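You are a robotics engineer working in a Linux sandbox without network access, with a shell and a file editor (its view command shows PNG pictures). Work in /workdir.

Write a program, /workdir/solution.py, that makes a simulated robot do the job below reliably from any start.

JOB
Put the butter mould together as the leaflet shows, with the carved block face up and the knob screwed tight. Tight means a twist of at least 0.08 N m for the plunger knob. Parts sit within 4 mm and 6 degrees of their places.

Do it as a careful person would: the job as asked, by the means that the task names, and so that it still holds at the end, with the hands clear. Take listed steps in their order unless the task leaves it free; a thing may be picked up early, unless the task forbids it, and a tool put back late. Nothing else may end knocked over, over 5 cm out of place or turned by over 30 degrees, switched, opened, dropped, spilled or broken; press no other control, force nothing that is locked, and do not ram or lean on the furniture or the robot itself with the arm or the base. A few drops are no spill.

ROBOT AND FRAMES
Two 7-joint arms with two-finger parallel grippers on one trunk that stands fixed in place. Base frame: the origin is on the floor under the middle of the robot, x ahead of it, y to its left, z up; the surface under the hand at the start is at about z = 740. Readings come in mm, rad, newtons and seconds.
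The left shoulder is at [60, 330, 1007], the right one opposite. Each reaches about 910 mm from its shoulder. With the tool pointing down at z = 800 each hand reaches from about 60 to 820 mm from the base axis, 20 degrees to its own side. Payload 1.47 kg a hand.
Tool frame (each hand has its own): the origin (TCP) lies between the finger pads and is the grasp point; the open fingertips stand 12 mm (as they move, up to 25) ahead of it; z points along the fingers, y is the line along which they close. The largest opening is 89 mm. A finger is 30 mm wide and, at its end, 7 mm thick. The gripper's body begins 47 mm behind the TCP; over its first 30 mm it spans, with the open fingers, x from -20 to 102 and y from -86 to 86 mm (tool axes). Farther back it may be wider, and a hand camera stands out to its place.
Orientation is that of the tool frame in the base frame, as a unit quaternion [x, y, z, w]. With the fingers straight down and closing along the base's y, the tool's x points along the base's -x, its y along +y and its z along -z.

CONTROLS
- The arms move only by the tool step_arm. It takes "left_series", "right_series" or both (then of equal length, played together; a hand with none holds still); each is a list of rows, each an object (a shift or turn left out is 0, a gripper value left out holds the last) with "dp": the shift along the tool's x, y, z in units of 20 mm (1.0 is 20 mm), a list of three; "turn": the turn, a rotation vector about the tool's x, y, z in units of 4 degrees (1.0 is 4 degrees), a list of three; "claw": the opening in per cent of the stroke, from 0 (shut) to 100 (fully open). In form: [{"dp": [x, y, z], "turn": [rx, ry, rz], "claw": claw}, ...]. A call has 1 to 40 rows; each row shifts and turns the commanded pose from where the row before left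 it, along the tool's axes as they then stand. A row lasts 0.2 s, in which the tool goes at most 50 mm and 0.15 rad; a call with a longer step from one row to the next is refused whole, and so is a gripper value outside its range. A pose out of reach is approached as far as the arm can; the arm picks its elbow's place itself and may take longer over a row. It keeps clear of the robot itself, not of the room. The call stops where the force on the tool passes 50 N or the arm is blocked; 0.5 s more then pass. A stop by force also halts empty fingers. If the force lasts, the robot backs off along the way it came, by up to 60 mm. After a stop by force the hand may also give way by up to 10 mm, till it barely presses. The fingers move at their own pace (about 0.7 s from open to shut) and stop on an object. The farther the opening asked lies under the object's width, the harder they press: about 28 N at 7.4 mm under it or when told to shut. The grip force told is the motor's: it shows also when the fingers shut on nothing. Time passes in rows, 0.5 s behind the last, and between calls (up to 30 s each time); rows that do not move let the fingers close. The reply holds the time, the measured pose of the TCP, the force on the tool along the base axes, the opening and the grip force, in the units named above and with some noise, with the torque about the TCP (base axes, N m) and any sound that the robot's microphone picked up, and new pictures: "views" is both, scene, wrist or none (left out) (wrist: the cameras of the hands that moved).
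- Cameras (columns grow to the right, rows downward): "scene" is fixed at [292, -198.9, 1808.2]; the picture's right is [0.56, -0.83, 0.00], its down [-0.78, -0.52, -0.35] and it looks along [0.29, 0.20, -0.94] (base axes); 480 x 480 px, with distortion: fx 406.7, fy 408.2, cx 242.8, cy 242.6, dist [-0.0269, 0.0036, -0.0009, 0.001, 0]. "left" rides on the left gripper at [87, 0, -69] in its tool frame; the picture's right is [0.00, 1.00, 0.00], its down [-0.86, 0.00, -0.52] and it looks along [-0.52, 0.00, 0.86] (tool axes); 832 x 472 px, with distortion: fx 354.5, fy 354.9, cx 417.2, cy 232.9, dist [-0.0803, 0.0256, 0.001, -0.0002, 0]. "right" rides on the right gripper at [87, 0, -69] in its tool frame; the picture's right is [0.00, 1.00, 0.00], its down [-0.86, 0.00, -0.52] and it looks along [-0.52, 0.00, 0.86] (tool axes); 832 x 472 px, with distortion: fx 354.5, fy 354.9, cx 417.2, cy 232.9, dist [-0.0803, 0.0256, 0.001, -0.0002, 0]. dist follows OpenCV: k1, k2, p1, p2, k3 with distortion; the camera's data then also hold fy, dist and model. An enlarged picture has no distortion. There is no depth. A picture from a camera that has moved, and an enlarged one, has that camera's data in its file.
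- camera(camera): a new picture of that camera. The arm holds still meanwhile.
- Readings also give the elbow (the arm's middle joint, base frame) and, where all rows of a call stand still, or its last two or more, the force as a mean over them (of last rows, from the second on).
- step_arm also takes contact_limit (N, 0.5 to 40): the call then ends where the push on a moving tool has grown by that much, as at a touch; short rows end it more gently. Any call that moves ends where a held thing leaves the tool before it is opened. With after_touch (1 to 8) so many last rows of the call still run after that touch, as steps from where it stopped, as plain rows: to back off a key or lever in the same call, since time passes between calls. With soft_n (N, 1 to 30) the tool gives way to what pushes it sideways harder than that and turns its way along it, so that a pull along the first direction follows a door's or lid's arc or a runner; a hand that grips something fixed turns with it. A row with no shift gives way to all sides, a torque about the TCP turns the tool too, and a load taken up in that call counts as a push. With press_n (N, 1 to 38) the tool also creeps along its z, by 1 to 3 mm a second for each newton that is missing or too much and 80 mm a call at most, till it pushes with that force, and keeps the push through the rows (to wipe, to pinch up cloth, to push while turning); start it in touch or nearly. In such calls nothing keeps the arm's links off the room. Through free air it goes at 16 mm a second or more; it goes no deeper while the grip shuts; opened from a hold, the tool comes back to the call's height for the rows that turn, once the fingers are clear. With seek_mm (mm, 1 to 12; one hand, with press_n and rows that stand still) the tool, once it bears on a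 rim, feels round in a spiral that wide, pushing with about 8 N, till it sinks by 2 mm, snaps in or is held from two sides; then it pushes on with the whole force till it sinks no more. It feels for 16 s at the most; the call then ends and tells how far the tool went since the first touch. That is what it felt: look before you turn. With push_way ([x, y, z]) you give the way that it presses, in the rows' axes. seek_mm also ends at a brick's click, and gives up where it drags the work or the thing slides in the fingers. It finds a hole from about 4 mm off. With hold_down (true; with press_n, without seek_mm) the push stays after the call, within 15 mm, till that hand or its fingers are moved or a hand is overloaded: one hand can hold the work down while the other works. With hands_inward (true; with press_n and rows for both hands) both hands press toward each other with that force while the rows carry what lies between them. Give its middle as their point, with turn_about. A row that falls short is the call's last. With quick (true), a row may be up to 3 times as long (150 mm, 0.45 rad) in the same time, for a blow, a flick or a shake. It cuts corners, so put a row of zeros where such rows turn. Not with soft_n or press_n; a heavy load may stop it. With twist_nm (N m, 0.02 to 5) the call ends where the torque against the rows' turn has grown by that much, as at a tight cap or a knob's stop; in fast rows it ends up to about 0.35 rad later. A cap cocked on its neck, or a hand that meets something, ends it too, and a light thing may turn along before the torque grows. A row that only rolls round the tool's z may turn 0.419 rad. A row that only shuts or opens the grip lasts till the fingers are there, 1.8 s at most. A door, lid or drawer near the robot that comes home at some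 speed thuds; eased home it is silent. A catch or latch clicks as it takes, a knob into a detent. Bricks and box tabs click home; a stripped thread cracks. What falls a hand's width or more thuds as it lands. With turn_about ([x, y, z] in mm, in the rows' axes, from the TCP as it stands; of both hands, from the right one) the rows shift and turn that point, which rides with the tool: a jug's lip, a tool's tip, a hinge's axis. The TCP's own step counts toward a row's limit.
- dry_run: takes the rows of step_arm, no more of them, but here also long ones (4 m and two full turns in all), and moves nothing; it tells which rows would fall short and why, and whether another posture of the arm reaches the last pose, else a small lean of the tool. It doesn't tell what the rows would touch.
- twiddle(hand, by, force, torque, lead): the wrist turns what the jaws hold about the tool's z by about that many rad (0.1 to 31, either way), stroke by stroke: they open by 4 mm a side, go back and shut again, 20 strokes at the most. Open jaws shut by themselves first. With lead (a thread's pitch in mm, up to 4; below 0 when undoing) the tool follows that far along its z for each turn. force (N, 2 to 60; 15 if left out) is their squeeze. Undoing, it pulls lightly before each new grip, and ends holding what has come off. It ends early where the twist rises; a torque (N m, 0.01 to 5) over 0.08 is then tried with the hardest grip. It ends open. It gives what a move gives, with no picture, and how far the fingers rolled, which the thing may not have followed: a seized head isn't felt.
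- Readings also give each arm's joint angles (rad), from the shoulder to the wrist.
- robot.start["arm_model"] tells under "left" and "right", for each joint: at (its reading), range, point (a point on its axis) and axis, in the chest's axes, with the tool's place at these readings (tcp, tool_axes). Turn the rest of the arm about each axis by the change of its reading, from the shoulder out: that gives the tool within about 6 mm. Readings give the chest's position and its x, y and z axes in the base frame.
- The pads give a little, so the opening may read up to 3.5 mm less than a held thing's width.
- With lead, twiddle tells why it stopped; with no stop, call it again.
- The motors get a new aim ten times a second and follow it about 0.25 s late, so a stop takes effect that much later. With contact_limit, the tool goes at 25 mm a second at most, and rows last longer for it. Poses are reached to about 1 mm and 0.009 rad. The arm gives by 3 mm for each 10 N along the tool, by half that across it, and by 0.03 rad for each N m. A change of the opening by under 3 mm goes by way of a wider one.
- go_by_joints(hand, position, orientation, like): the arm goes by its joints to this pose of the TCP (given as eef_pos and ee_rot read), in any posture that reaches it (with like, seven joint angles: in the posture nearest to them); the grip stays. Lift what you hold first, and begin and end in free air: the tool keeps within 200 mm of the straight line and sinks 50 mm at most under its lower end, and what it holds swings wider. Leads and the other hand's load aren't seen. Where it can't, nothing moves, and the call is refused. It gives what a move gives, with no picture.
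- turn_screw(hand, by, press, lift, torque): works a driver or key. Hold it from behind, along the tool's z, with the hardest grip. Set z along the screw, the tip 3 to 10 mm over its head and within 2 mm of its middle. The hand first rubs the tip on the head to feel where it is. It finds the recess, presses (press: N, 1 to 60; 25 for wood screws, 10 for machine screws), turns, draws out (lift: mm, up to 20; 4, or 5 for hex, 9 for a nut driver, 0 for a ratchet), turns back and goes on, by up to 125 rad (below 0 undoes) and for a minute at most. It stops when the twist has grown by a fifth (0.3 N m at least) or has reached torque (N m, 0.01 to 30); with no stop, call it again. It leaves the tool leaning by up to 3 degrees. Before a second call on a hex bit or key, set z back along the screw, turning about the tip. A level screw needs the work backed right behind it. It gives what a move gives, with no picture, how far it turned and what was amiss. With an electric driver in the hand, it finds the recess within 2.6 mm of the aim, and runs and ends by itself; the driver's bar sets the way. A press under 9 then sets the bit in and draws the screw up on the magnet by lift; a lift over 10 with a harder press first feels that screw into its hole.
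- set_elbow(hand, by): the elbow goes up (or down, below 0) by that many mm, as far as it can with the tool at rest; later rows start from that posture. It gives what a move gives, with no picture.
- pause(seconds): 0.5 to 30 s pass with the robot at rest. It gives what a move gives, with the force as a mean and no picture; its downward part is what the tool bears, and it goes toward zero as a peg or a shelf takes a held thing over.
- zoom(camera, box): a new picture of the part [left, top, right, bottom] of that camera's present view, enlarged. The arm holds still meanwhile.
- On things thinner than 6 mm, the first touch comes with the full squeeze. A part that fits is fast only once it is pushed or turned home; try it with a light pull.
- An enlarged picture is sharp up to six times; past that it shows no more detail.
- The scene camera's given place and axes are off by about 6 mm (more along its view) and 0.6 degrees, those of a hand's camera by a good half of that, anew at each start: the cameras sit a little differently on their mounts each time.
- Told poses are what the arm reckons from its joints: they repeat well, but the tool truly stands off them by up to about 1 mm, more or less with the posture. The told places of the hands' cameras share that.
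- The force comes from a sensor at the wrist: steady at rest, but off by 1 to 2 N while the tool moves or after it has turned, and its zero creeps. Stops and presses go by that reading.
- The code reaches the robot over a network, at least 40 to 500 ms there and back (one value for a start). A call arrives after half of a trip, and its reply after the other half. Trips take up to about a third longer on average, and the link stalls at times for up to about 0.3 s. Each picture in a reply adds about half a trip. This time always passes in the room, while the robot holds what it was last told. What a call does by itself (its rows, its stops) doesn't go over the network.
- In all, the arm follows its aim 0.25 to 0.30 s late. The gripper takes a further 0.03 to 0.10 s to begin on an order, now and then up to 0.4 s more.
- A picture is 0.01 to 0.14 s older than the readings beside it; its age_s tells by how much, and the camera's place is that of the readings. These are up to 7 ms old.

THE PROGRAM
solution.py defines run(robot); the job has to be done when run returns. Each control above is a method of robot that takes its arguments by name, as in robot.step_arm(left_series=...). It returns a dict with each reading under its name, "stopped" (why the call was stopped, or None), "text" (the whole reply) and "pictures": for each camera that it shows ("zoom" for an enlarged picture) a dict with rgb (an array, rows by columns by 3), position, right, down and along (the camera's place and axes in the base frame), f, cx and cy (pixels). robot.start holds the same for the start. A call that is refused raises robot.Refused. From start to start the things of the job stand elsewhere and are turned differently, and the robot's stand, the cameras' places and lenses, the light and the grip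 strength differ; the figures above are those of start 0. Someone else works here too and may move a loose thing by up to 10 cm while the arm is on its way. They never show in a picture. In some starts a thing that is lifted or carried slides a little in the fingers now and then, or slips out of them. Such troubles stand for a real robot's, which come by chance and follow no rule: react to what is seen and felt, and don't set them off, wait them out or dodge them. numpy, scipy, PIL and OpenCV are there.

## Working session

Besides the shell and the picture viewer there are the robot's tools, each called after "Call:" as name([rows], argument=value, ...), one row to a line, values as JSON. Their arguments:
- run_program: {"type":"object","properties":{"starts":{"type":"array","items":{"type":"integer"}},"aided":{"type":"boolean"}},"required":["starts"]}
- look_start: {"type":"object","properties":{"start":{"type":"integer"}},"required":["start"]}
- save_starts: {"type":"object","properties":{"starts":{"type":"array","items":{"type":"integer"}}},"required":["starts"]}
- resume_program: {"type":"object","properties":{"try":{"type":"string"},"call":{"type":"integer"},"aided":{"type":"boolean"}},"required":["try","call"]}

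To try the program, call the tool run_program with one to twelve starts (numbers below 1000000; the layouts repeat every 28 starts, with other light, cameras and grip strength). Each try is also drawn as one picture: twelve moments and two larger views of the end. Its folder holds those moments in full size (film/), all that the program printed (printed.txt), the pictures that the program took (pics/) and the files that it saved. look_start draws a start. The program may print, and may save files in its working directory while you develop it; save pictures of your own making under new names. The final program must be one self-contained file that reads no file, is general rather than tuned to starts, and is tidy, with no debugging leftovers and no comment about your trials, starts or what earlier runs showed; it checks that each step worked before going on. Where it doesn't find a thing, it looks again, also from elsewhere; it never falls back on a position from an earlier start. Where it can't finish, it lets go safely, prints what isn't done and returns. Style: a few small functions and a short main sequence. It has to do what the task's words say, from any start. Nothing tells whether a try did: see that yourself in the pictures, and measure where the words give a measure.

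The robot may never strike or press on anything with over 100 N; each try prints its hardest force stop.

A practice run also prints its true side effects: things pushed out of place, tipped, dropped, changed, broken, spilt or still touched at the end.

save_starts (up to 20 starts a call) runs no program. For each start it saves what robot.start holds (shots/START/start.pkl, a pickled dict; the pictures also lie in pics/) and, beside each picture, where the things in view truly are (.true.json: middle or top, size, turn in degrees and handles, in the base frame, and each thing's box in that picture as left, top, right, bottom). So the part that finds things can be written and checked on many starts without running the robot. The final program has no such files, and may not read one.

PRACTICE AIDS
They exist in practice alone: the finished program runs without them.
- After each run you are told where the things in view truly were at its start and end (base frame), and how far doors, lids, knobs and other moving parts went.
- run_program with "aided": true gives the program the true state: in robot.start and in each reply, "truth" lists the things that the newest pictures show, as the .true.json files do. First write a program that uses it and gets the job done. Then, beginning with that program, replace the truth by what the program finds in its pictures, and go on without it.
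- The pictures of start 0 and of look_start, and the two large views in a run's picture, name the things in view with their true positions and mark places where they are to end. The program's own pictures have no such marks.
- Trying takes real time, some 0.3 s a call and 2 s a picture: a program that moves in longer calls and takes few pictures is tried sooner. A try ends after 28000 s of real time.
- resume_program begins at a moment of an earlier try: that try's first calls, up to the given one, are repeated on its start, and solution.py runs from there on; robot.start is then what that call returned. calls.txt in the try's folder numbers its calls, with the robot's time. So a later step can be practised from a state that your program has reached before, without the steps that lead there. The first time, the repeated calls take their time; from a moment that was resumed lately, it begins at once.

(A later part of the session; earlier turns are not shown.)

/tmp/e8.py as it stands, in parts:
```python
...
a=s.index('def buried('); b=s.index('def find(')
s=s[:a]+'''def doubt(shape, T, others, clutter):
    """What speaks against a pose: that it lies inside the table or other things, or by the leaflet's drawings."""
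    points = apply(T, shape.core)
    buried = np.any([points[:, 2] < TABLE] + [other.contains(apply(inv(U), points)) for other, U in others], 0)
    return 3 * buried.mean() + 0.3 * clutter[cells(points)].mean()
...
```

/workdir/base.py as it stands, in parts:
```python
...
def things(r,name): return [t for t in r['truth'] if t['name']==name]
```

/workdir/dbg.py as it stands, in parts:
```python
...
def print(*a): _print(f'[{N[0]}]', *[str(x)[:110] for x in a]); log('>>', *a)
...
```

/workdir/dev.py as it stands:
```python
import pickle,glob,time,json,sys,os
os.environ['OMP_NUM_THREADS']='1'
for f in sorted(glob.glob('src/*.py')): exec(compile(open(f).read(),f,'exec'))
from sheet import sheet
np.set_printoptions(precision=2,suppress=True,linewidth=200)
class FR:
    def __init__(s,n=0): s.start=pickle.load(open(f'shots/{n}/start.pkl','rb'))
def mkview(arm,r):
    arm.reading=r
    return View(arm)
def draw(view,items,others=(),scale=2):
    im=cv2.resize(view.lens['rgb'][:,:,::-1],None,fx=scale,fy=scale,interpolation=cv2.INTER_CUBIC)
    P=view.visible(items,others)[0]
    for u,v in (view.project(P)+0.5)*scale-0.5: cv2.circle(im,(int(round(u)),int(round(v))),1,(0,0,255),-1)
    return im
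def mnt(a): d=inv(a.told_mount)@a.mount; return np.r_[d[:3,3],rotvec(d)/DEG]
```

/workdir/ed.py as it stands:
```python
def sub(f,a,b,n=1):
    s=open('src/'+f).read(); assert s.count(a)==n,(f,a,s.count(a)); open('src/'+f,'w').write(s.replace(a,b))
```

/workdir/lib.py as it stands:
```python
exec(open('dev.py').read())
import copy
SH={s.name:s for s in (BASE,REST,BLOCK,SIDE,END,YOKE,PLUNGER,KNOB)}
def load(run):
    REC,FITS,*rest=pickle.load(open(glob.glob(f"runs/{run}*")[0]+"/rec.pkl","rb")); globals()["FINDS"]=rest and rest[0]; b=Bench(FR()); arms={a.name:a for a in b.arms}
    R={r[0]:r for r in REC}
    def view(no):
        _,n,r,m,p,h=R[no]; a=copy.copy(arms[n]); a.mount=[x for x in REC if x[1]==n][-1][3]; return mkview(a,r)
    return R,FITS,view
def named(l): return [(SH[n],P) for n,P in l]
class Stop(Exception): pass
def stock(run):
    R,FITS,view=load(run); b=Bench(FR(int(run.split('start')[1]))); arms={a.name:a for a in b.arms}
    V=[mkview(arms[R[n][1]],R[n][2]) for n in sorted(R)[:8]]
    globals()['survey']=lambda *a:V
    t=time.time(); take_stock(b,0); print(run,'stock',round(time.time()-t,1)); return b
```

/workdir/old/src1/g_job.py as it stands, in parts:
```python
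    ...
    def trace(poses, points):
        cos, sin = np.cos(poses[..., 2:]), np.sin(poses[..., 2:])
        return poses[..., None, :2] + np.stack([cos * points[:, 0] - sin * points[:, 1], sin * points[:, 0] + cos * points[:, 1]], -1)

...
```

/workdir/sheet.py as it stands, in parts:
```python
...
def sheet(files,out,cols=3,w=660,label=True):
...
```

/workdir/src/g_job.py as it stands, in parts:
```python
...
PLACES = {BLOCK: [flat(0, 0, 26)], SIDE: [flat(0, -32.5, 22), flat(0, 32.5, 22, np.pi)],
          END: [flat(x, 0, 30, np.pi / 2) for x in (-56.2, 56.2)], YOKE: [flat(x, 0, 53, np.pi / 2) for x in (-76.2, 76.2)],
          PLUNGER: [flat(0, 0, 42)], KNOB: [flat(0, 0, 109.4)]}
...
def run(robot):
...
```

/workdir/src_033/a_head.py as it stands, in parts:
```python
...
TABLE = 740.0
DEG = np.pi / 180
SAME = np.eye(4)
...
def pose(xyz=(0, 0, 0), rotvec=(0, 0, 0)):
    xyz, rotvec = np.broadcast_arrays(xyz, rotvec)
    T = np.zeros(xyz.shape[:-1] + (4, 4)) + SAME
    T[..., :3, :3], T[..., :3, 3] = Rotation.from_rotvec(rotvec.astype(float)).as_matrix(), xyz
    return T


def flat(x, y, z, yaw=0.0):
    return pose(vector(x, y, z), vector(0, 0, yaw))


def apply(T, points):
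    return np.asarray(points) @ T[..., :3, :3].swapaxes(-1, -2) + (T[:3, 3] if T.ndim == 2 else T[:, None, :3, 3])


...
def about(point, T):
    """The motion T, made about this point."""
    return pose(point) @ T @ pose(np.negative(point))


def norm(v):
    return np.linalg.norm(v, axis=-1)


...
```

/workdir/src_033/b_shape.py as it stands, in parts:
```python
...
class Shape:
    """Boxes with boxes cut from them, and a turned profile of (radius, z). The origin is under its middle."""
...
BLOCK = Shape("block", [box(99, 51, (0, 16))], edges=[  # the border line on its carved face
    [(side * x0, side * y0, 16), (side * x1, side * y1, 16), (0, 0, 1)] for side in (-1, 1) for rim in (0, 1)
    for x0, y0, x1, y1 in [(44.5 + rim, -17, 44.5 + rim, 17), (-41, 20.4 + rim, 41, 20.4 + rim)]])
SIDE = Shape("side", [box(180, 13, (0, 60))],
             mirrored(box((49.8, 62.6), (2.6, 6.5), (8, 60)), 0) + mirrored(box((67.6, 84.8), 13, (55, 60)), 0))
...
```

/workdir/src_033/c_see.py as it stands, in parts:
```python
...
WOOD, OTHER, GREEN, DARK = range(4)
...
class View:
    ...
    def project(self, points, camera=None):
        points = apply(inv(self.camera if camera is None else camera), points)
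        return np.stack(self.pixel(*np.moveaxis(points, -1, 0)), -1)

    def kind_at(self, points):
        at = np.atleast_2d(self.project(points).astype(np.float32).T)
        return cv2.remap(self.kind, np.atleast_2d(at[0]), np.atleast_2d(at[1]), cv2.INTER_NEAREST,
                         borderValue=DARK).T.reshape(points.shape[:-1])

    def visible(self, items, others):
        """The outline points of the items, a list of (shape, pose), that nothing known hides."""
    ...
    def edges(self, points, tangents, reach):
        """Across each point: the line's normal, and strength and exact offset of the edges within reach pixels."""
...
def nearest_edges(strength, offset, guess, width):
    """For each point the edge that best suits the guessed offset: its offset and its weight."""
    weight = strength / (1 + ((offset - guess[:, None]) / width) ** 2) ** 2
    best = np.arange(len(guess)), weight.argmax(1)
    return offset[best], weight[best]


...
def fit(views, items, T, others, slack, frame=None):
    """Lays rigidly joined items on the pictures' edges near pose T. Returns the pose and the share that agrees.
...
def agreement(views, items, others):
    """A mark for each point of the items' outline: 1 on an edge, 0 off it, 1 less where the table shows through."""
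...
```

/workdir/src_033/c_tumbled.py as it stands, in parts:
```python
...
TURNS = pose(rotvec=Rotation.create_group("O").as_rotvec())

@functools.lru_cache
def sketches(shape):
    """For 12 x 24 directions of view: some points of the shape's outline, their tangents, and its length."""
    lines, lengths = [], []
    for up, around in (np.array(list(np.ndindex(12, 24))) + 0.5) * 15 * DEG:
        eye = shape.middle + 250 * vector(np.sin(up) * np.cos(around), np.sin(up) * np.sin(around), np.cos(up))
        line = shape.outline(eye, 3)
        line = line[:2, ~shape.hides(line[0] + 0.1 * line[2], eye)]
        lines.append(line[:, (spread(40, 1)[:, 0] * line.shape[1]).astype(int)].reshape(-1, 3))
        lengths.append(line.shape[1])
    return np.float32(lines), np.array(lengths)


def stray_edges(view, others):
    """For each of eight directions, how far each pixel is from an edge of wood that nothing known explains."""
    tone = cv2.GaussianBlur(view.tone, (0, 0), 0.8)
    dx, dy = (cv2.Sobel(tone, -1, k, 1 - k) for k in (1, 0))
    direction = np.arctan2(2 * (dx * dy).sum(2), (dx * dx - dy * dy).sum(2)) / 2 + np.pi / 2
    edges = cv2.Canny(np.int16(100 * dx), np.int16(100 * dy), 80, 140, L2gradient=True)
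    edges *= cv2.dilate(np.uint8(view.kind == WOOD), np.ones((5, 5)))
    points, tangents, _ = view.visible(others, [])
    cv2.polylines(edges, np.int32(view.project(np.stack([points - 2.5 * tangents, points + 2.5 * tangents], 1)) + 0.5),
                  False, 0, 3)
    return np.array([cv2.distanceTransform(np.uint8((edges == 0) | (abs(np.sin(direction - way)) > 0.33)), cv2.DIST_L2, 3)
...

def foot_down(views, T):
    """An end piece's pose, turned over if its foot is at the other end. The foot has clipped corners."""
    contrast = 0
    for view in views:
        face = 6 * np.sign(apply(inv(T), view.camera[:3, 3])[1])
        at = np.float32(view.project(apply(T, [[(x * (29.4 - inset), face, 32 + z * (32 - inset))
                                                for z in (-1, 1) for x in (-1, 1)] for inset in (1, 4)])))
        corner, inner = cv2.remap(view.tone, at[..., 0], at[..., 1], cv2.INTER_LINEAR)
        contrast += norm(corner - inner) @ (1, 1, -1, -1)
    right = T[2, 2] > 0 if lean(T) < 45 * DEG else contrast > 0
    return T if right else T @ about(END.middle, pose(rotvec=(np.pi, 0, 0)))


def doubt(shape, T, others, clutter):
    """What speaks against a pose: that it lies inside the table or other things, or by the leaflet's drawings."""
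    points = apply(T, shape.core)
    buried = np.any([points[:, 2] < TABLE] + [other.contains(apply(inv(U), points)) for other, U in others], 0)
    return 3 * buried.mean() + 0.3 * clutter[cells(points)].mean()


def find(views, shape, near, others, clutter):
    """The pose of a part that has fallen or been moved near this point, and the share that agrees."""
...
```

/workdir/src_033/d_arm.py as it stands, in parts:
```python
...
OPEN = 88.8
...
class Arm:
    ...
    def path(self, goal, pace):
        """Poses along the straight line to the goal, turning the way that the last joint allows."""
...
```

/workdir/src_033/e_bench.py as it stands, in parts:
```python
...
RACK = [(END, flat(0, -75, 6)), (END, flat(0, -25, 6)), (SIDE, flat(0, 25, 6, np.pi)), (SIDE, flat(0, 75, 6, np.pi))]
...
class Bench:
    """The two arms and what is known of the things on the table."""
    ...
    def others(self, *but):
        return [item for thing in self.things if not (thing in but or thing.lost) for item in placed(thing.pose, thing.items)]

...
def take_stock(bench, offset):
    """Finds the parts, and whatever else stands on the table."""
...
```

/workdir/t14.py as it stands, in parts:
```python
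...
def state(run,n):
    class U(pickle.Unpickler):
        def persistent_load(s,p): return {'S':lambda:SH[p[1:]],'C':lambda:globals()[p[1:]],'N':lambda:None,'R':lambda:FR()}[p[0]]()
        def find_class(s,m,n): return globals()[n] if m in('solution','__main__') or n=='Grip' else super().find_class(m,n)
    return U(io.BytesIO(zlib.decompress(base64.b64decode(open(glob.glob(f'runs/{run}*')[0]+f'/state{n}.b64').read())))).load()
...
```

View /workdir/v/a.png

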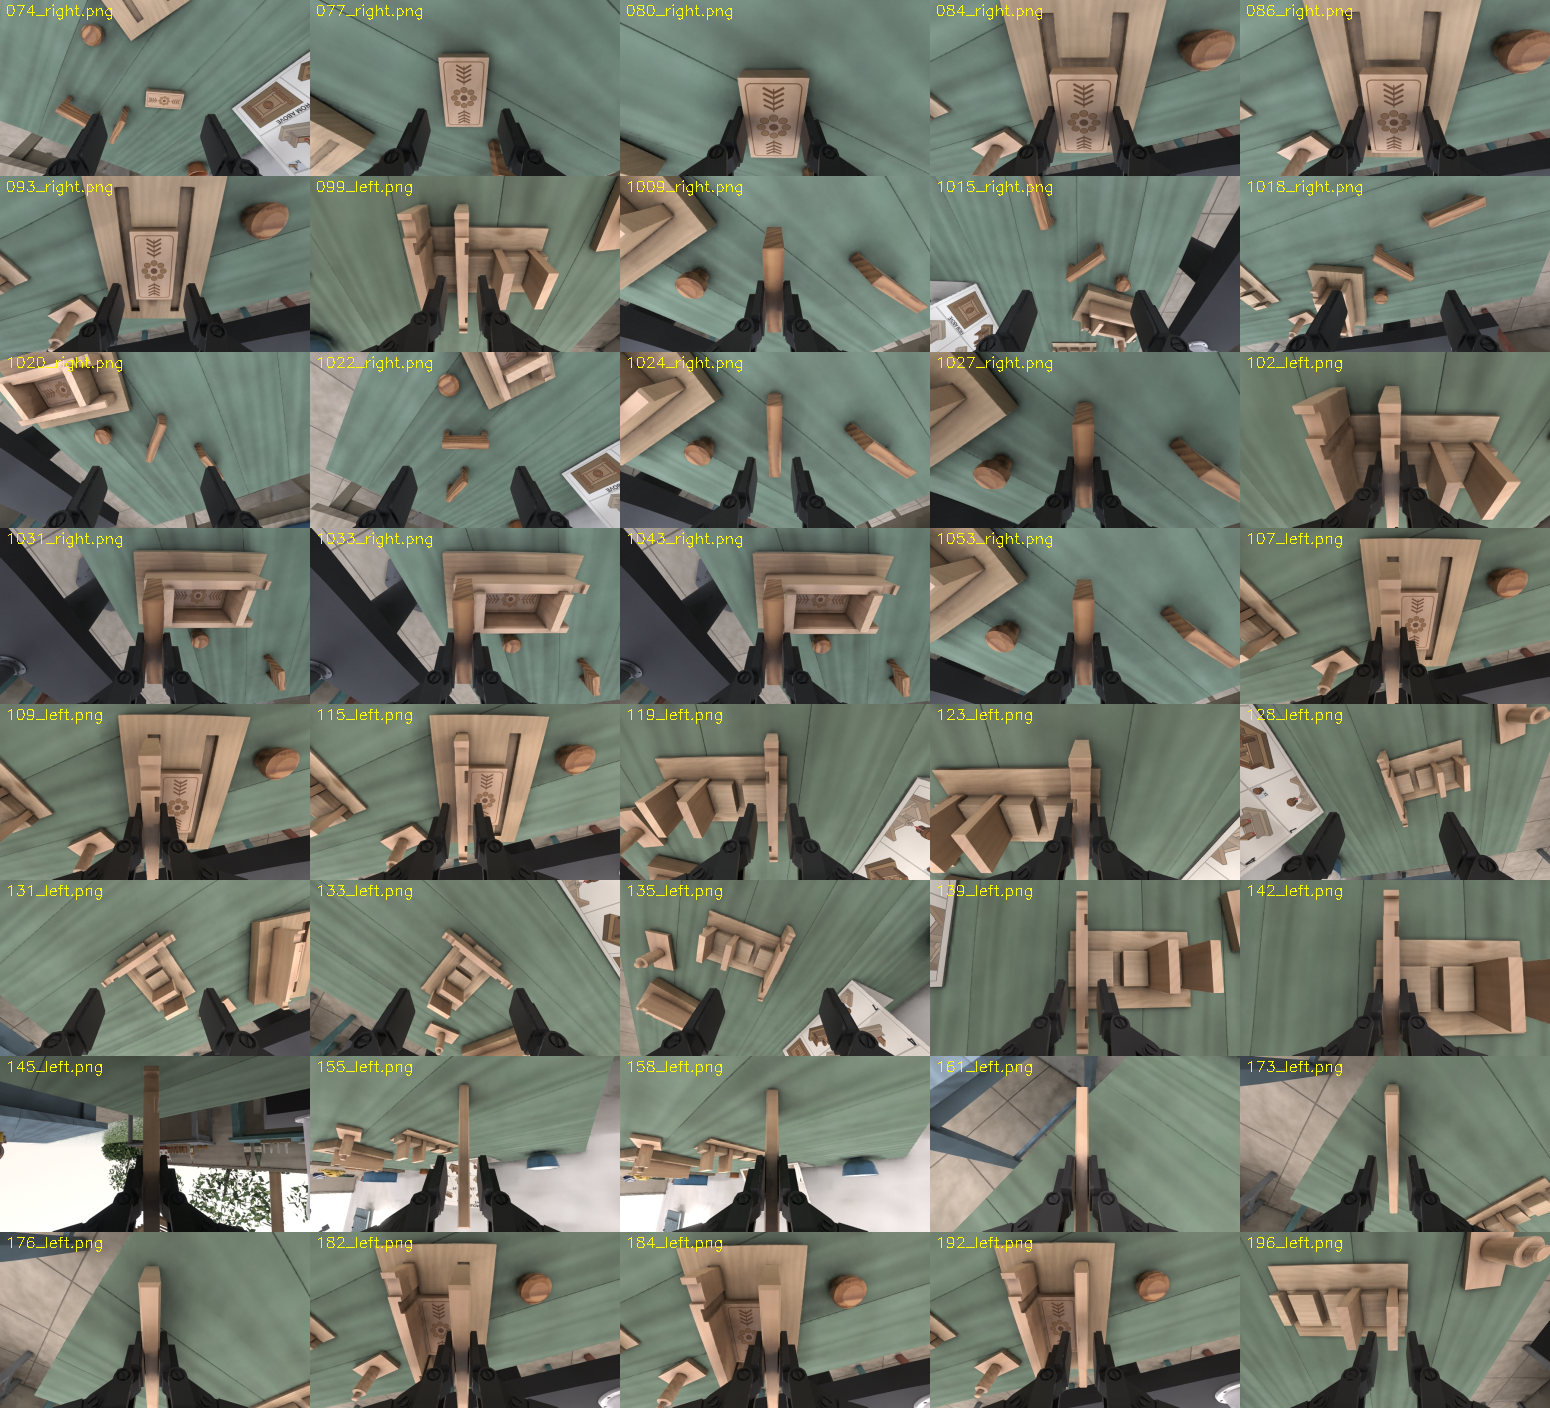

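Call:
save_starts(starts=[79,41])

```text
shots/79: start.pkl, pics/000_scene.true.json, pics/000_right.true.json, pics/000_left.true.json
shots/41: start.pkl, pics/000_scene.true.json, pics/000_right.true.json, pics/000_left.true.json
```

```bash
cd /workdir && cat >> lib.py <<'EOF'
def raw(run):
    """bench + view(no, opening) from a final-build run's pics (needs shots/START)"""
    d=glob.glob(f'runs/{run}*')[0]; b=Bench(FR(int(run.split('start')[1]))); arms={a.name:a for a in b.arms}
    def view(no,opening=OPEN):
        f=glob.glob(f'{d}/pics/{no:03d}_*.png')[0]; n=f[:-4].split('_')[-1]; a=arms[n]; j=json.load(open(f[:-4]+'.json'))
        j['rgb']=cv2.imread(f)[:,:,::-1].copy()
        T=pose(j['position'],Rotation.from_matrix(np.c_[j['right'],j['down'],j['along']]).as_rotvec())@inv(a.told_mount)
        return mkview(a,{'pictures':{n:j},n+'_eef_pos':T[:3,3],n+'_ee_rot':Rotation.from_matrix(T[:3,:3]).as_quat(),n+'_grip_width':opening})
    nos=sorted(int(f.split('/')[-1].split('_')[0]) for f in glob.glob(f'{d}/pics/*.png'))[3:]
    return b,view,nos
def rawstock(run,first=0):
    b,view,nos=raw(run); V=[view(n,10) for n in nos[first:first+8]]; globals()['survey']=lambda *a:V
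    take_stock(b,0); return b,view,nos
EOF
cat > t26.py <<'EOF'
exec(open('lib.py').read())
b,view,nos=rawstock('035_start79')
b.base.pose=flat(483,42,TABLE,159*DEG); b.base.fitted=[(BLOCK,PLACES[BLOCK][0]),(SIDE,PLACES[SIDE][0])]
b.things[2].pose=flat(421,240,TABLE,100*DEG); b.things.remove(b.things[3]); T0=b.rest.pose@RACK[3][1]; b.rest.fitted=RACK[:2]
V=[view(n) for n in (128,131,133,135)]; others=b.others()
pickle.dump(([a.mount for a in b.arms],[(s.name,T) for s,T in others],T0,b.clutter),open('/tmp/s79.pkl','wb'))
T,share=find(V,SIDE,apply(T0,SIDE.middle)+(0,0,20),others,b.clutter); print(inv(T0)@T,share)
ims=[]
for flip in [about(SIDE.middle,U) for U in TURNS if np.allclose(abs(U[:3,:3]),np.eye(3))]:
    U,s=fit(V,[(SIDE,SAME)],T@flip,others,(1.5,1.5,1.5,2,2,2),pose(apply(T,SIDE.middle))); m=agreement(V,[(SIDE,U)],others)
    print(np.diag(inv(T0)@U)[:3],apply(inv(T0)@U,SIDE.middle),f'{s:.3f}',len(m),round((m-.5).sum()),'doubt',round(doubt(SIDE,U,others,b.clutter),3))
for v in V:
    u,w=v.project(apply(T,[SIDE.middle]))[0].astype(int)*3
    im=cv2.copyMakeBorder(draw(v,[(SIDE,T)],others,3),400,400,400,400,0); ims.append(im[w+50:w+750,u+50:u+750])
sheet(ims,'v/a.png',2,640)
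EOF
sleep 45; python3 t26.py
```

```text
[[ 1.    0.   -0.    4.43]
 [-0.    1.   -0.02  0.98]
 [ 0.    0.02  1.    0.2 ]
 [ 0.    0.    0.    1.  ]] 0.9034834311807174
[ 1. -1. -1.] [ 3.71  0.47 27.91] 0.778 764 212 doubt 0.0
[-1.  1. -1.] [ 4.84  0.43 30.32] 0.869 808 298 doubt 0.0
[-1. -1.  1.] [ 3.75  0.39 29.76] 0.760 747 194 doubt 0.0
[1. 1. 1.] [ 4.38  0.48 30.25] 0.899 759 303 doubt 0.0
```

View /workdir/v/a.png

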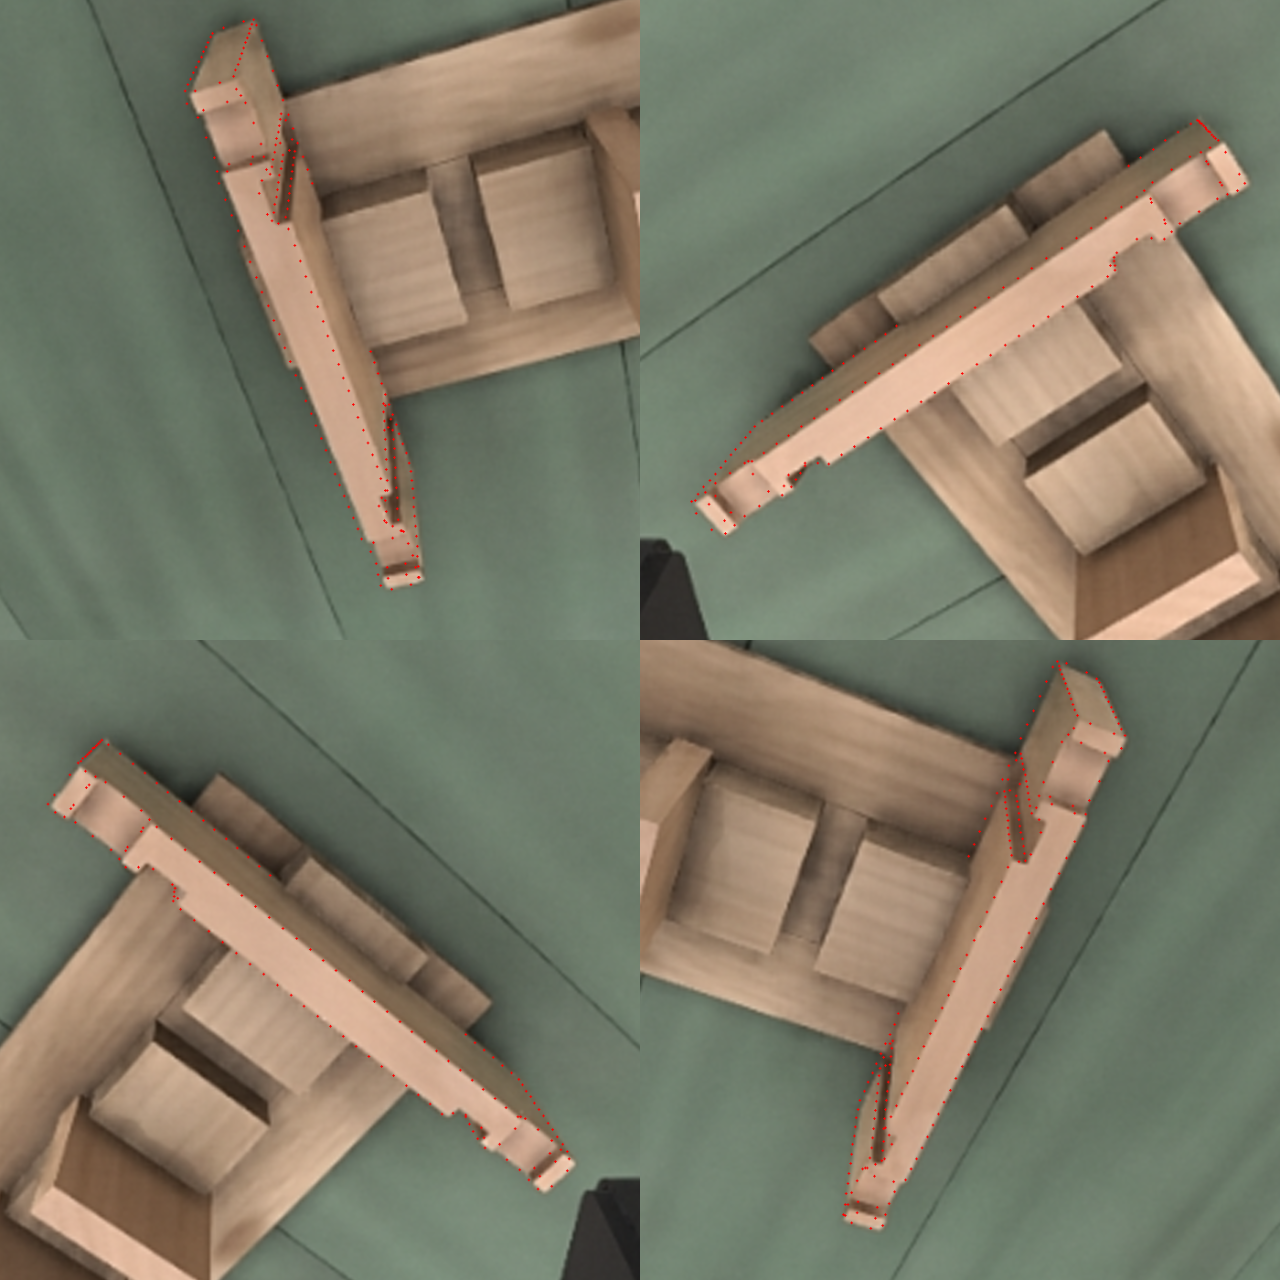

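```bash
cd /workdir && cat t18.py; cat > t27.py <<'EOF'
# dataset of (tag, shape, views, true T, others) for flip tests
exec(open('lib.py').read())
D=[]
def slim(v):
    w=copy.copy(v); w.lens={k:x for k,x in v.lens.items()}; w.mount=v.arm.mount; w.arm=None; w.hand=None; w.tone=None; w.opening=v.opening
    return w
import os
for run in sorted(glob.glob('runs/02[5-9]*')+glob.glob('runs/03[01]*')):
    if not os.path.exists(run+'/rec.pkl'): continue
    run=run[5:]; R,F,view=load(run); n=0
    for no,items,T,U,others,a in F:
        if len(items)==1 and items[0][0] not in('base',) and np.allclose(a[0],np.multiply((3,3,0.3,0,0,2.5),.15)):
            D.append((run,'pick',[no],items[0][0],U,others)); n+=1
    for nos,name,near,others,U,share in FINDS:
        if share>0.65: D.append((run,'find',nos,name,U,others))
    print(run,n,len(FINDS),end='; ')
pickle.dump(D,open('/tmp/flips.pkl','wb')); print(collections.Counter((d[1],d[3]) for d in D))
EOF
python3 t27.py
```

```text
# regression of find() on recorded cases:  t18.py RUN[:i,j] ...
exec(open('lib.py').read()); __name__='x'; exec(open('t14.py').read())
def cases(run):
    R,FITS,view=load(run); d=glob.glob(f'runs/{run}*')[0]
    n=sorted(int(f.split('state')[-1][:-4]) for f in glob.glob(d+'/state*.b64'))[0]; clutter=state(run,n).clutter
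    for nos,name,near,others,U,share in FINDS:
        c=apply(U,SH[name].middle); ts=[t for no in nos for t in R[no][2].get('truth',[]) if name in t['name']]
        K=np.array([apply(P,SH[name].middle) for m,P in others if m==name]).reshape(-1,3)
        ts=[t for t in ts if not len(K) or norm(K-t['centre']).min()>12]
        yield nos,[view(k) for k in nos],SH[name],near,named(others),clutter,c,share,min(ts,key=lambda t:norm(near-t['centre'])) if ts else None
if not os.environ.get('LIB'):
  for a in sys.argv[1:]:
    run,*sel=a.split(':')
    for i,(nos,V,sh,near,others,clutter,c,share,t) in enumerate(cases(run)):
        if sel and str(i) not in sel[0].split(','): continue
        t0=time.time(); U,s=find(V,sh,near,others,clutter); ref=t['centre'] if t else c
        print(run[:3],i,nos[0],len(nos),sh.name,f'old {share:.2f}/{norm(c-ref):.0f} new {s:.2f}/{norm(apply(U,sh.middle)-ref):.0f}',t and f"tilt {t.get('tilt')} {np.arccos(U[2,2].clip(-1,1))/DEG:.0f}",f'{time.time()-t0:.0f}s',flush=True)
025_start28 0 1; 025_start46 0 4; 025_start51 0 0; 026_start10 0 10; 027_start10 16 4; 028_start10 13 17; 029_start10 11 11; 030_start30 12 0; 030_start31 16 2; 030_start35 16 2; 030_start40 11 0; 031_start29 9 0; 031_start32 13 3; 031_start36 11 1; 031_start37 10 0; 031_start43 12 0; 031_start54 10 0; Counter({('pick', 'yoke'): 42, ('pick', 'plunger'): 31, ('pick', 'side'): 29, ('pick', 'end piece'): 25, ('pick', 'knob'): 17, ('pick', 'block'): 16, ('find', 'block'): 8, ('find', 'plunger'): 8, ('find', 'knob'): 7, ('find', 'yoke'): 7, ('find', 'end piece'): 6, ('find', 'side'): 4})
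```

```bash
cd /workdir && cat > t28.py <<'EOF'
exec(open('lib.py').read())
D=pickle.load(open('/tmp/flips.pkl','rb')); C={}
def cases(names):
    if 'side' in names:
        b,view,nos=raw('035_start79'); M,others,T0,cl=pickle.load(open('/tmp/s79.pkl','rb')); others=named(others)
        for a,m in zip(b.arms,M): a.mount=m
        T=T0@flat(4.4,0.5,0)
        yield '79 find',SIDE,[view(n) for n in (128,131,133,135)],T,others
        for n in (128,131,133,135): yield '79 one',SIDE,[view(n)],T,others
        yield '79 pick',SIDE,[view(139,29)],T,others
        v=view(192,21); yield '79 seat',SIDE,[v],flat(483,42,TABLE,159*DEG)@PLACES[SIDE][1]@about(SIDE.middle,pose(rotvec=(0,np.pi,0))),others
    for run,kind,nos,name,U,others in D:
        if name in names:
            if run not in C: C.clear(); C[run]=load(run)[2]
            yield f'{run[:3]}{run[9:]} {kind} {nos[0]}',SH[name],[C[run](n) for n in nos],U,named(others)
def detail(views,items,others):
    out=[]
    for k,view in enumerate(views):
        points,tangents,outward=view.visible(items,others)
        if len(points)>5:
            _,s,o=view.edges(points,tangents,3)
            out.append(np.c_[nearest_edges(s,o,np.zeros(len(points)),1.8)[1],nearest_edges(s,o,np.zeros(len(points)),1.0)[1],view.kind_at(points-2*outward)==GREEN,view.project(points),np.full(len(points),k),points])
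    return np.vstack(out)
if __name__=='__main__':
    OUT=[]
    for tag,sh,V,T,others in cases(sys.argv[2:]):
        size=np.ptp(sh.bounds,axis=0); T,_=fit(V,[(sh,SAME)],T,others,(1.5,1.5,1.5,2,2,2),pose(apply(T,sh.middle))); row=[]
        for F in TURNS:
            if norm(abs(F[:3,:3]@size)-size)<10:
                U0=T@about(sh.middle,F); U,s=fit(V,[(sh,SAME)],U0,others,(1.5,1.5,1.5,2,2,2),pose(apply(T,sh.middle)))
                row.append((F,detail(V,[(sh,U0)],others),detail(V,[(sh,U)],others),U0,U))
        OUT.append((tag,sh.name,row))
    pickle.dump(OUT,open(f'/tmp/fl_{sys.argv[1]}.pkl','wb'))
EOF
(time python3 t28.py a side block "end piece" & python3 t28.py b yoke plunger knob; wait) 2>&1 | tail -5
cat > t29.py <<'EOF'
import pickle,numpy as np,collections
O=pickle.load(open('/tmp/fl_a.pkl','rb'))+pickle.load(open('/tmp/fl_b.pkl','rb'))
mark=lambda d:(d[:,0]/.3).clip(0,1)-d[:,2]
S={'cur':lambda d:(mark(d)-.5).sum(),'.85':lambda d:(mark(d)-.85).sum(),'mean':lambda d:mark(d).mean()*100,'raw':lambda d:(d[:,1]-d[:,2]*.5).mean()*200}
def same(name,F):
    if name=='side': return np.allclose(F,np.eye(4))
    return F[2,2]>.9
for name in ['side','block','yoke','plunger','knob','end piece']:
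  for kind in ('pick','other'):
    L=[(t,r) for t,n,r in O if n==name and ('pick' in t)==(kind=='pick')]
    for k,f in S.items():
      for j in (1,2):
        m=np.array([max(f(x[j]) for x in r if same(name,x[0]))-max(f(x[j]) for x in r if not same(name,x[0])) for t,r in L])
        if name=='side' or k in('cur','mean'): print(name,kind,k,'refit' if j==2 else 'fixed',len(m),np.round(np.sort(m)[:5],1),'med',round(np.median(m),1), np.round(m[:6],1) if name=='side' and kind!='pick' else '')
EOF
python3 t29.py
```

```text
real	1m3.756s
user	0m59.934s
sys	0m1.341s
side pick cur fixed 30 [-12.7  -9.3  -9.2  -9.   -9. ] med -6.5 
side pick cur refit 30 [-73.6 -19.8  -9.5  -9.4  -9.2] med -6.9 
side pick .85 fixed 30 [-12.   -3.7  -3.5  -2.8  -2.3] med -1.2 
side pick .85 refit 30 [-15.1 -11.4  -3.8  -3.6  -2.8] med -1.4 
side pick mean fixed 30 [-6.  -2.9 -0.9 -0.7 -0.6] med 0.4 
side pick mean refit 30 [-5.7 -2.3 -0.9 -0.7 -0.7] med 0.3 
side pick raw fixed 30 [-19.7 -13.1  -0.5   0.9   1.6] med 6.1 
side pick raw refit 30 [-24.3 -17.3  -3.    0.    0.1] med 4.8 
side other cur fixed 10 [-7.4 -3.2  0.   2.   4.9] med 6.5 [ 8.1 -3.2  2.   4.9 -7.4  0. ]
side other cur refit 10 [-7.8 -3.8  0.   0.7  4.3] med 10.7 [28.9 -3.8  0.7  4.3 -7.8  0. ]
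side other .85 fixed 10 [-0.4  0.   0.6  2.3  4.9] med 12.1 [19.3  0.6  2.3  4.9 -0.4  0. ]
side other .85 refit 10 [-0.8  0.   0.   1.1  4.3] med 14.5 [24.7  0.   1.1  4.3 -0.8  0. ]
side other mean fixed 10 [-0.8  0.   0.8  0.9  1.6] med 2.2 [ 2.7  0.9  1.6  3.3 -0.8  0. ]
side other mean refit 10 [-0.5  0.   0.2  0.6  0.8] med 1.8 [ 3.2  0.6  0.8  2.9 -0.5  0. ]
side other raw fixed 10 [-0.4 -0.   5.1  9.9 12.3] med 12.4 [ 5.1 13.6 19.8 21.2 12.3 -0. ]
side other raw refit 10 [-2.3  0.   5.4  9.  11.4] med 11.5 [ 5.4 12.6 18.3 18.4 11.4  0. ]
block pick cur fixed 16 [-248.5   85.    87.4   87.5   88. ] med 89.2 
block pick cur refit 16 [-238.8   85.1   87.8   88.    88.3] med 89.6 
block pick mean fixed 16 [-0.5 -0.1  0.   0.   0. ] med 0.2 
block pick mean refit 16 [-0.1  0.   0.1  0.3  0.3] med 0.7 
block other cur fixed 8 [ 97.7 161.  163.9 173.9 174.2] med 174.1 
block other cur refit 8 [ 95.8 160.7 164.2 173.  174.6] med 173.8 
block other mean fixed 8 [0.7 0.9 1.1 1.4 2.1] med 1.8 
block other mean refit 8 [0.5 1.3 1.4 1.5 2.5] med 2.0 
yoke pick cur fixed 42 [-4.6  4.7 15.1 16.1 16.1] med 28.7 
yoke pick cur refit 42 [-48.3 -34.4 -20.  -11.2  -9.1] med 9.6 
yoke pick mean fixed 42 [10.2 16.3 21.2 26.4 26.5] med 33.1 
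yoke pick mean refit 42 [ 9.6 14.2 18.2 19.2 19.8] med 24.7 
yoke other cur fixed 7 [ 63.2  90.7 129.3 136.9 215.1] med 136.9 
yoke other cur refit 7 [ 63.   88.7 129.2 135.2 214.4] med 135.2 
yoke other mean fixed 7 [17.9 24.3 34.  40.3 45.2] med 40.3 
yoke other mean refit 7 [17.4 24.3 34.  39.8 43.3] med 39.8 
plunger pick cur fixed 31 [-83.8 -52.7  90.  132.  145.3] med 234.8 
plunger pick cur refit 31 [-87.6 -23.2  56.8  83.9  94.5] med 210.3 
plunger pick mean fixed 31 [-14.   -1.2  36.5  53.   75.4] med 123.8 
plunger pick mean refit 31 [-16.    5.3  34.8  38.7  42.2] med 106.3 
plunger other cur fixed 8 [117.  389.4 578.5 605.8 618.8] med 612.3 
plunger other cur refit 8 [ 85.2 374.4 553.9 594.4 615. ] med 604.7 
plunger other mean fixed 8 [22.7 79.9 97.1 97.5 98.5] med 98.0 
plunger other mean refit 8 [13.5 77.3 93.2 96.4 96.8] med 96.6 
knob pick cur fixed 17 [40.4 41.7 45.4 47.2 50.1] med 51.5 
knob pick cur refit 17 [14.8 16.  18.1 22.1 23.2] med 32.9 
knob pick mean fixed 17 [28.2 30.  31.6 32.5 33.8] med 35.6 
knob pick mean refit 17 [10.1 14.1 16.  18.3 18.4] med 26.4 
knob other cur fixed 7 [ 9.7 58.  59.  61.1 64.8] med 61.1 
knob other cur refit 7 [13.7 32.3 34.  36.3 38.5] med 36.3 
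knob other mean fixed 7 [ 7.1 22.  22.4 23.8 24. ] med 23.8 
knob other mean refit 7 [ 8.7 10.9 11.  11.7 13.5] med 11.7 
end piece pick cur fixed 25 [-5.8 -3.8 -3.7 -2.6 -2.6] med -1.5 
end piece pick cur refit 25 [-20.6 -19.3 -18.7 -18.7 -18.5] med -16.9 
end piece pick mean fixed 25 [10.3 10.5 10.9 11.  11. ] med 12.4 
end piece pick mean refit 25 [-0.5 -0.3 -0.2 -0.2  0. ] med 2.2 
end piece other cur fixed 6 [-2.1 -0.   1.3  7.9 15.9] med 4.6 
end piece other cur refit 6 [-7.6 -3.8  3.7  5.4 15.9] med 4.6 
end piece other mean fixed 6 [2.8 4.2 4.3 6.  6.4] med 5.2 
end piece other mean refit 6 [0.5 1.2 1.7 3.1 4. ] med 2.4 
```

```bash
cd /workdir && cat > t29.py <<'EOF'
import pickle,numpy as np,collections
O=[o for o in pickle.load(open('/tmp/fl_a.pkl','rb')) if o[1]=='side']
def feat(d,U):
    p=(d[:,6:9]-U[:3,3])@U[:3,:3]-(0,0,30); return (abs(abs(p)-(90,6.5,30))<.05).sum(1)<2
S={}
for c in (.3,.4,.5):
    S[f'all{c}']=lambda d,U,c=c:(d[:,1]-d[:,2]*.5-c).sum()
for c in (.2,.3,.4):
    S[f'feat{c}']=lambda d,U,c=c:(d[:,1]-d[:,2]*.5-c)[feat(d,U)].sum()
same=lambda F:np.allclose(F,np.eye(4))
for kind in ('pick','other'):
    L=[(t,r) for t,n,r in O if ('pick' in t)==(kind=='pick')]
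    if kind=='other': print([t for t,r in L])
    for k,f in S.items():
      for j in (1,2):
        m=np.array([max(f(x[j],x[j+2]) for x in r if same(x[0]))-max(f(x[j],x[j+2]) for x in r if not same(x[0])) for t,r in L])
        print(kind,k,'refit' if j==2 else 'fixed',np.round(np.sort(m)[:7] if kind=='pick' else m,1),'med',round(np.median(m),1),[L[i][0] for i in np.argsort(m)[:3]] if kind=='pick' and k=='feat0.3' else '')
EOF
python3 t29.py
```

```text
pick all0.3 fixed [-13.5  -9.3  -6.4  -5.8  -5.   -4.8  -3.6] med 0.7 
pick all0.3 refit [-29.4 -17.6 -11.8  -7.8  -7.3  -6.5  -6. ] med -0.8 
pick all0.4 fixed [-13.3  -7.2  -4.7  -3.8  -3.2  -3.   -1.8] med 2.4 
pick all0.4 refit [-17.4 -12.7  -9.7  -5.8  -5.6  -4.5  -4.4] med 0.7 
pick all0.5 fixed [-13.1  -5.1  -3.   -1.8  -1.6  -1.   -0. ] med 4.2 
pick all0.5 refit [-17.2  -7.6  -3.9  -3.8  -2.8  -2.5  -1.1] med 2.8 
pick feat0.2 fixed [ 6.1 10.8 12.7 13.2 13.2 13.2 13.6] med 14.9 
pick feat0.2 refit [-22.6   6.3   9.   10.6  12.9  13.1  13.3] med 14.8 
pick feat0.3 fixed [ 5.9 10.5 11.  13.6 13.8 13.8 13.9] med 15.2 ['03031 pick 127', '02710 pick 104', '03030 pick 74']
pick feat0.3 refit [-15.    6.1  10.8  12.7  13.7  13.8  13.8] med 14.9 ['02710 pick 104', '03031 pick 127', '03030 pick 74']
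pick feat0.4 fixed [ 0.9  2.6 11.2 13.8 14.  14.  14.1] med 15.2 
pick feat0.4 refit [-7.4  2.5 11.  14.  14.  14.1 14.3] med 15.2 
['79 find', '79 one', '79 one', '79 one', '79 one', '79 seat', '02546 find 134', '02610 find 91', '02610 find 205', '03031 find 74']
other all0.3 fixed [17.6 10.3 14.3 15.6  6.1 -0.  24.  59.3 37.7 63.2] med 16.6 
other all0.3 refit [21.   9.2 13.2 13.5  6.   0.  21.  56.8 34.8 57. ] med 17.3 
other all0.4 fixed [20.8 11.4 14.4 15.6  8.1 -0.  27.2 62.  39.2 32.9] med 18.2 
other all0.4 refit [19.8 10.3 13.3 13.5  8.   0.  24.1 59.5 36.2 26.7] med 16.7 
other all0.5 fixed [24.  12.5 14.5 15.6 10.1 -0.  30.4 64.7 40.7  2.6] med 15.0 
other all0.5 refit [18.6 11.4 13.4 13.5 10.   0.  27.2 62.2 37.6 -3.6] med 13.5 
other feat0.2 fixed [21.3 13.2 14.7 16.4 10.2  0.  57.6 83.9 73.7 50.1] med 18.9 
other feat0.2 refit [ 5.1 12.8 15.1 16.2 10.   0.  53.6 79.7 70.7 41.4] med 15.6 
other feat0.3 fixed [ 9.9 10.9 16.4 17.7  8.3  0.  45.7 69.  57.3 51.4] med 17.0 
other feat0.3 refit [-6.6 10.5 14.3 15.2  8.1  0.  42.9 64.8 54.3 42.7] med 14.8 
other feat0.4 fixed [-1.5  8.6 12.8 14.1  6.4  0.  33.8 54.1 40.9 30.7] med 13.4 
other feat0.4 refit [-18.3   8.2  10.7  11.6   6.2   0.   31.   49.9  37.9  30. ] med 11.2 
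```

```bash
cd /workdir && python3 - <<'EOF'
from ed import sub
sub('c_tumbled.py','''def foot_down(views, T):''','''@functools.lru_cache
def flips(shape):
    """The turns about its middle after which the shape takes up much the same room, beginning with none."""
    size = np.ptp(shape.bounds, axis=0)
    turns = [T for T in TURNS if norm(abs(T[:3, :3] @ size) - size) < 10]
    return about(shape.middle, np.array(sorted(turns, key=lambda T: -T.trace())))


def way_round(views, shape, T, others):
    """The pose, flipped if the shape's notches, slots or carving then lie on clearly stronger edges."""
    outer = np.isclose(shape.edges[:, :2].mean(1)[:, None], shape.bounds).sum((1, 2)) == 2
    details, marks = Shape("details", edges=shape.edges[~outer]), 3.0 * np.eye(len(flips(shape)))[0]
    for view in views:
        seen, _ = fit([view], [(shape, SAME)], T, others, (1, 1, 1, 0.7, 0.7, 0.7), pose(apply(T, shape.middle)))
        for k, U in enumerate(seen @ flips(shape)):
            points, tangents, _ = view.visible([(details, U)], [(shape, U), *others])
            if len(points):
                _, strength, offset = view.edges(points, tangents, 3)
                marks[k] += (nearest_edges(strength, offset, np.zeros(len(points)), 1)[1] - 0.25).sum()
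    return T @ flips(shape)[marks.argmax()]


def foot_down(views, T):''')
EOF
cat > t30.py <<'EOF'
__name__='x'; exec(open('t28.py').read())
src=open('src/c_tumbled.py').read(); src=src[src.index('def way_round'):src.index('def foot_down')].replace('return T @ flips(shape)[marks.argmax()]','return marks-3*np.eye(len(marks))[0]'); exec(src)
for tag,sh,V,T,others in cases(sys.argv[1:]):
    T,s=fit(V,[(sh,SAME)],T,others,(1.5,1.5,1.5,2,2,2),pose(apply(T,sh.middle))); ms=[]
    F=flips(sh)
    for f in F:   # start from each (possibly wrong) flip
        U,_=fit(V,[(sh,SAME)],T@f,others,(1.5,1.5,1.5,2,2,2),pose(apply(T,sh.middle)))
        m=way_round(V,sh,U,others); ok=np.array([(np.allclose(f@g,SAME,atol=.01) if sh is SIDE else (f@g)[2,2]>.9) for g in F])
        ms.append(m[ok].max()-m[~ok].max())
    print(sh.name,tag,len(V),f'{s:.2f} up {T[2,2]:.1f}',np.round(ms),flush=True)
EOF
(python3 t30.py side > /tmp/o1 2>&1 & python3 t30.py block >/tmp/o2 2>&1; wait); cat /tmp/o1 /tmp/o2 | cut -c1-100
```

```text
side 79 find 4 0.91 up 1.0 [58. 42. 50. 56.]
side 79 one 1 0.93 up 1.0 [14. 10. 10. 14.]
side 79 one 1 0.92 up 1.0 [18. 14. 14. 18.]
side 79 one 1 0.93 up 1.0 [20. 15. 16. 19.]
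side 79 one 1 0.92 up 1.0 [11.  8.  9. 11.]
side 79 pick 1 0.95 up 1.0 [ 30.  20.  15. -18.]
side 79 seat 1 0.90 up -1.0 [0. 0. 0. 0.]
side 02546 find 134 4 0.95 up 1.0 [72. 63. 66. 66.]
side 02610 find 91 4 0.93 up 1.0 [82. 76. 66. 88.]
side 02610 find 205 4 0.94 up 1.0 [74. 68. 69. 70.]
side 02710 pick 49 1 0.96 up 1.0 [16. 16. 16. 16.]
side 02710 pick 67 1 0.96 up 1.0 [15. 15. 15. 15.]
side 02710 pick 104 1 0.89 up 1.0 [ 13.   3.   3. -42.]
side 02710 pick 126 1 0.95 up 1.0 [42. 40. 40. 29.]
side 02710 pick 170 1 0.96 up 1.0 [14. 14. 14. 13.]
side 02710 pick 189 1 0.96 up 1.0 [18. 16. 16. 17.]
side 03030 pick 57 1 0.96 up 1.0 [15. 14. 14. 14.]
side 03030 pick 74 1 0.96 up 1.0 [11. 10. 10. 10.]
side 03031 pick 49 1 0.96 up 1.0 [21. 21. 21. 21.]
side 03031 pick 66 1 0.96 up 1.0 [18. 16. 16. 17.]
side 03031 pick 112 1 0.93 up 0.0 [25. 24. 24. 25.]
side 03031 pick 127 1 0.91 up -0.0 [6. 5. 5. 6.]
side 03031 pick 141 1 0.96 up 1.0 [15. 15. 15. 15.]
side 03031 find 74 4 0.93 up 0.0 [45. 40. 43. 43.]
side 03035 pick 80 1 0.96 up 1.0 [15. 15. 15. 15.]
side 03035 pick 99 1 0.96 up 1.0 [15. 13. 13. 14.]
side 03040 pick 64 1 0.96 up 1.0 [25. 24. 24. 24.]
side 03040 pick 83 1 0.96 up 1.0 [14. 13. 13. 13.]
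side 03129 pick 40 1 0.96 up 1.0 [14. 13. 13. 13.]
side 03129 pick 57 1 0.95 up 1.0 [14. 13. 13. 13.]
side 03132 pick 63 1 0.96 up 1.0 [14. 13. 13. 13.]
side 03132 pick 84 1 0.96 up 1.0 [16. 15. 15. 15.]
side 03136 pick 55 1 0.96 up 1.0 [14. 13. 13. 13.]
side 03136 pick 74 1 0.96 up 1.0 [13. 13. 13. 13.]
side 03137 pick 40 1 0.96 up 1.0 [18. 18. 18. 18.]
side 03137 pick 57 1 0.97 up 1.0 [22. 20. 20. 22.]
side 03143 pick 63 1 0.96 up 1.0 [15. 13. 13. 14.]
side 03143 pick 82 1 0.96 up 1.0 [14. 13. 13. 14.]
side 03154 pick 72 1 0.96 up 1.0 [25. 24. 24. 24.]
side 03154 pick 92 1 0.96 up 1.0 [16. 14. 14. 15.]
block 02528 find 35 4 0.97 up 1.0 [47. 43. 43. 47.]
block 02546 find 41 4 0.97 up 1.0 [40. 33. 33. 35.]
block 02546 find 56 4 0.95 up 1.0 [44. 34. 34. 50.]
block 02546 find 73 4 0.98 up 1.0 [45. 31. 31. 46.]
block 02610 find 55 4 0.98 up 1.0 [56. 52. 52. 56.]
block 02610 find 91 4 0.95 up 1.0 [23. 17. 17. 23.]
block 02710 pick 32 1 0.98 up 1.0 [102.  77.  77. 102.]
block 03030 pick 35 1 0.98 up 1.0 [113. 106. 106. 113.]
block 03031 pick 32 1 0.97 up 1.0 [106.  98.  98. 106.]
block 03035 pick 34 1 0.98 up 1.0 [93. 79. 79. 93.]
block 03035 pick 50 1 0.96 up 1.0 [100.  85.  85. 100.]
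block 03035 pick 62 1 0.98 up 1.0 [93. 82. 82. 93.]
block 03035 find 42 4 0.95 up 1.0 [57. 46. 46. 57.]
block 03040 pick 21 1 0.96 up 1.0 [100.  92.  92. 100.]
block 03040 pick 46 1 0.97 up 1.0 [110. 104. 104. 110.]
block 03129 pick 22 1 0.98 up 1.0 [96. 76. 76. 96.]
block 03132 pick 34 1 -0.86 up 1.0 [-43. -44. -44. -43.]
block 03132 pick 46 1 0.98 up 1.0 [94. 76. 76. 94.]
block 03132 find 36 4 0.97 up 1.0 [61. 50. 50. 61.]
block 03136 pick 35 1 0.98 up 1.0 [99. 92. 92. 99.]
block 03137 pick 22 1 0.97 up 1.0 [80. 67. 67. 80.]
block 03143 pick 32 1 0.98 up 1.0 [94. 80. 80. 94.]
block 03143 pick 44 1 0.98 up 1.0 [90. 70. 70. 90.]
block 03154 pick 53 1 0.96 up 1.0 [65. 50. 50. 65.]
```

```bash
cd /workdir && python3 - <<'EOF'
from ed import sub
sub('c_tumbled.py','''    details, marks = Shape("details", edges=shape.edges[~outer]), 3.0 * np.eye(len(flips(shape)))[0]
    for view in views:
        seen, _ = fit([view], [(shape, SAME)], T, others, (1, 1, 1, 0.7, 0.7, 0.7), pose(apply(T, shape.middle)))
''','''    blank, details = Shape("blank", [shape.bounds]), Shape("details", edges=shape.edges[~outer])
    marks = 3.0 * np.eye(len(flips(shape)))[0]
    for view in views:
        seen, _ = fit([view], [(blank, SAME)], T, others, (1, 1, 1, 0.7, 0.7, 0.7), pose(apply(T, shape.middle)))
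''')
EOF
python3 t30.py side > /tmp/o1 2>&1; awk '{m=1000; for(i=NF-3;i<=NF;i++){v=$i; gsub(/[\[\]]/,"",v); if(v+0<m)m=v+0}; if(m<12)print}' /tmp/o1; grep "79 " /tmp/o1 | head -1
```

```text
side 79 one 1 0.93 up 1.0 [13. 11. 11. 13.]
side 79 one 1 0.92 up 1.0 [10.  9.  9. 10.]
side 79 pick 1 0.95 up 1.0 [27. 20. 14. -7.]
side 79 seat 1 0.90 up -1.0 [0. 0. 0. 0.]
side 02710 pick 104 1 0.89 up 1.0 [ 12.   3.   3. -40.]
side 03030 pick 74 1 0.96 up 1.0 [10. 10. 10. 10.]
side 03031 pick 127 1 0.91 up -0.0 [5. 5. 5. 5.]
side 79 find 4 0.91 up 1.0 [42. 46. 51. 45.]
```

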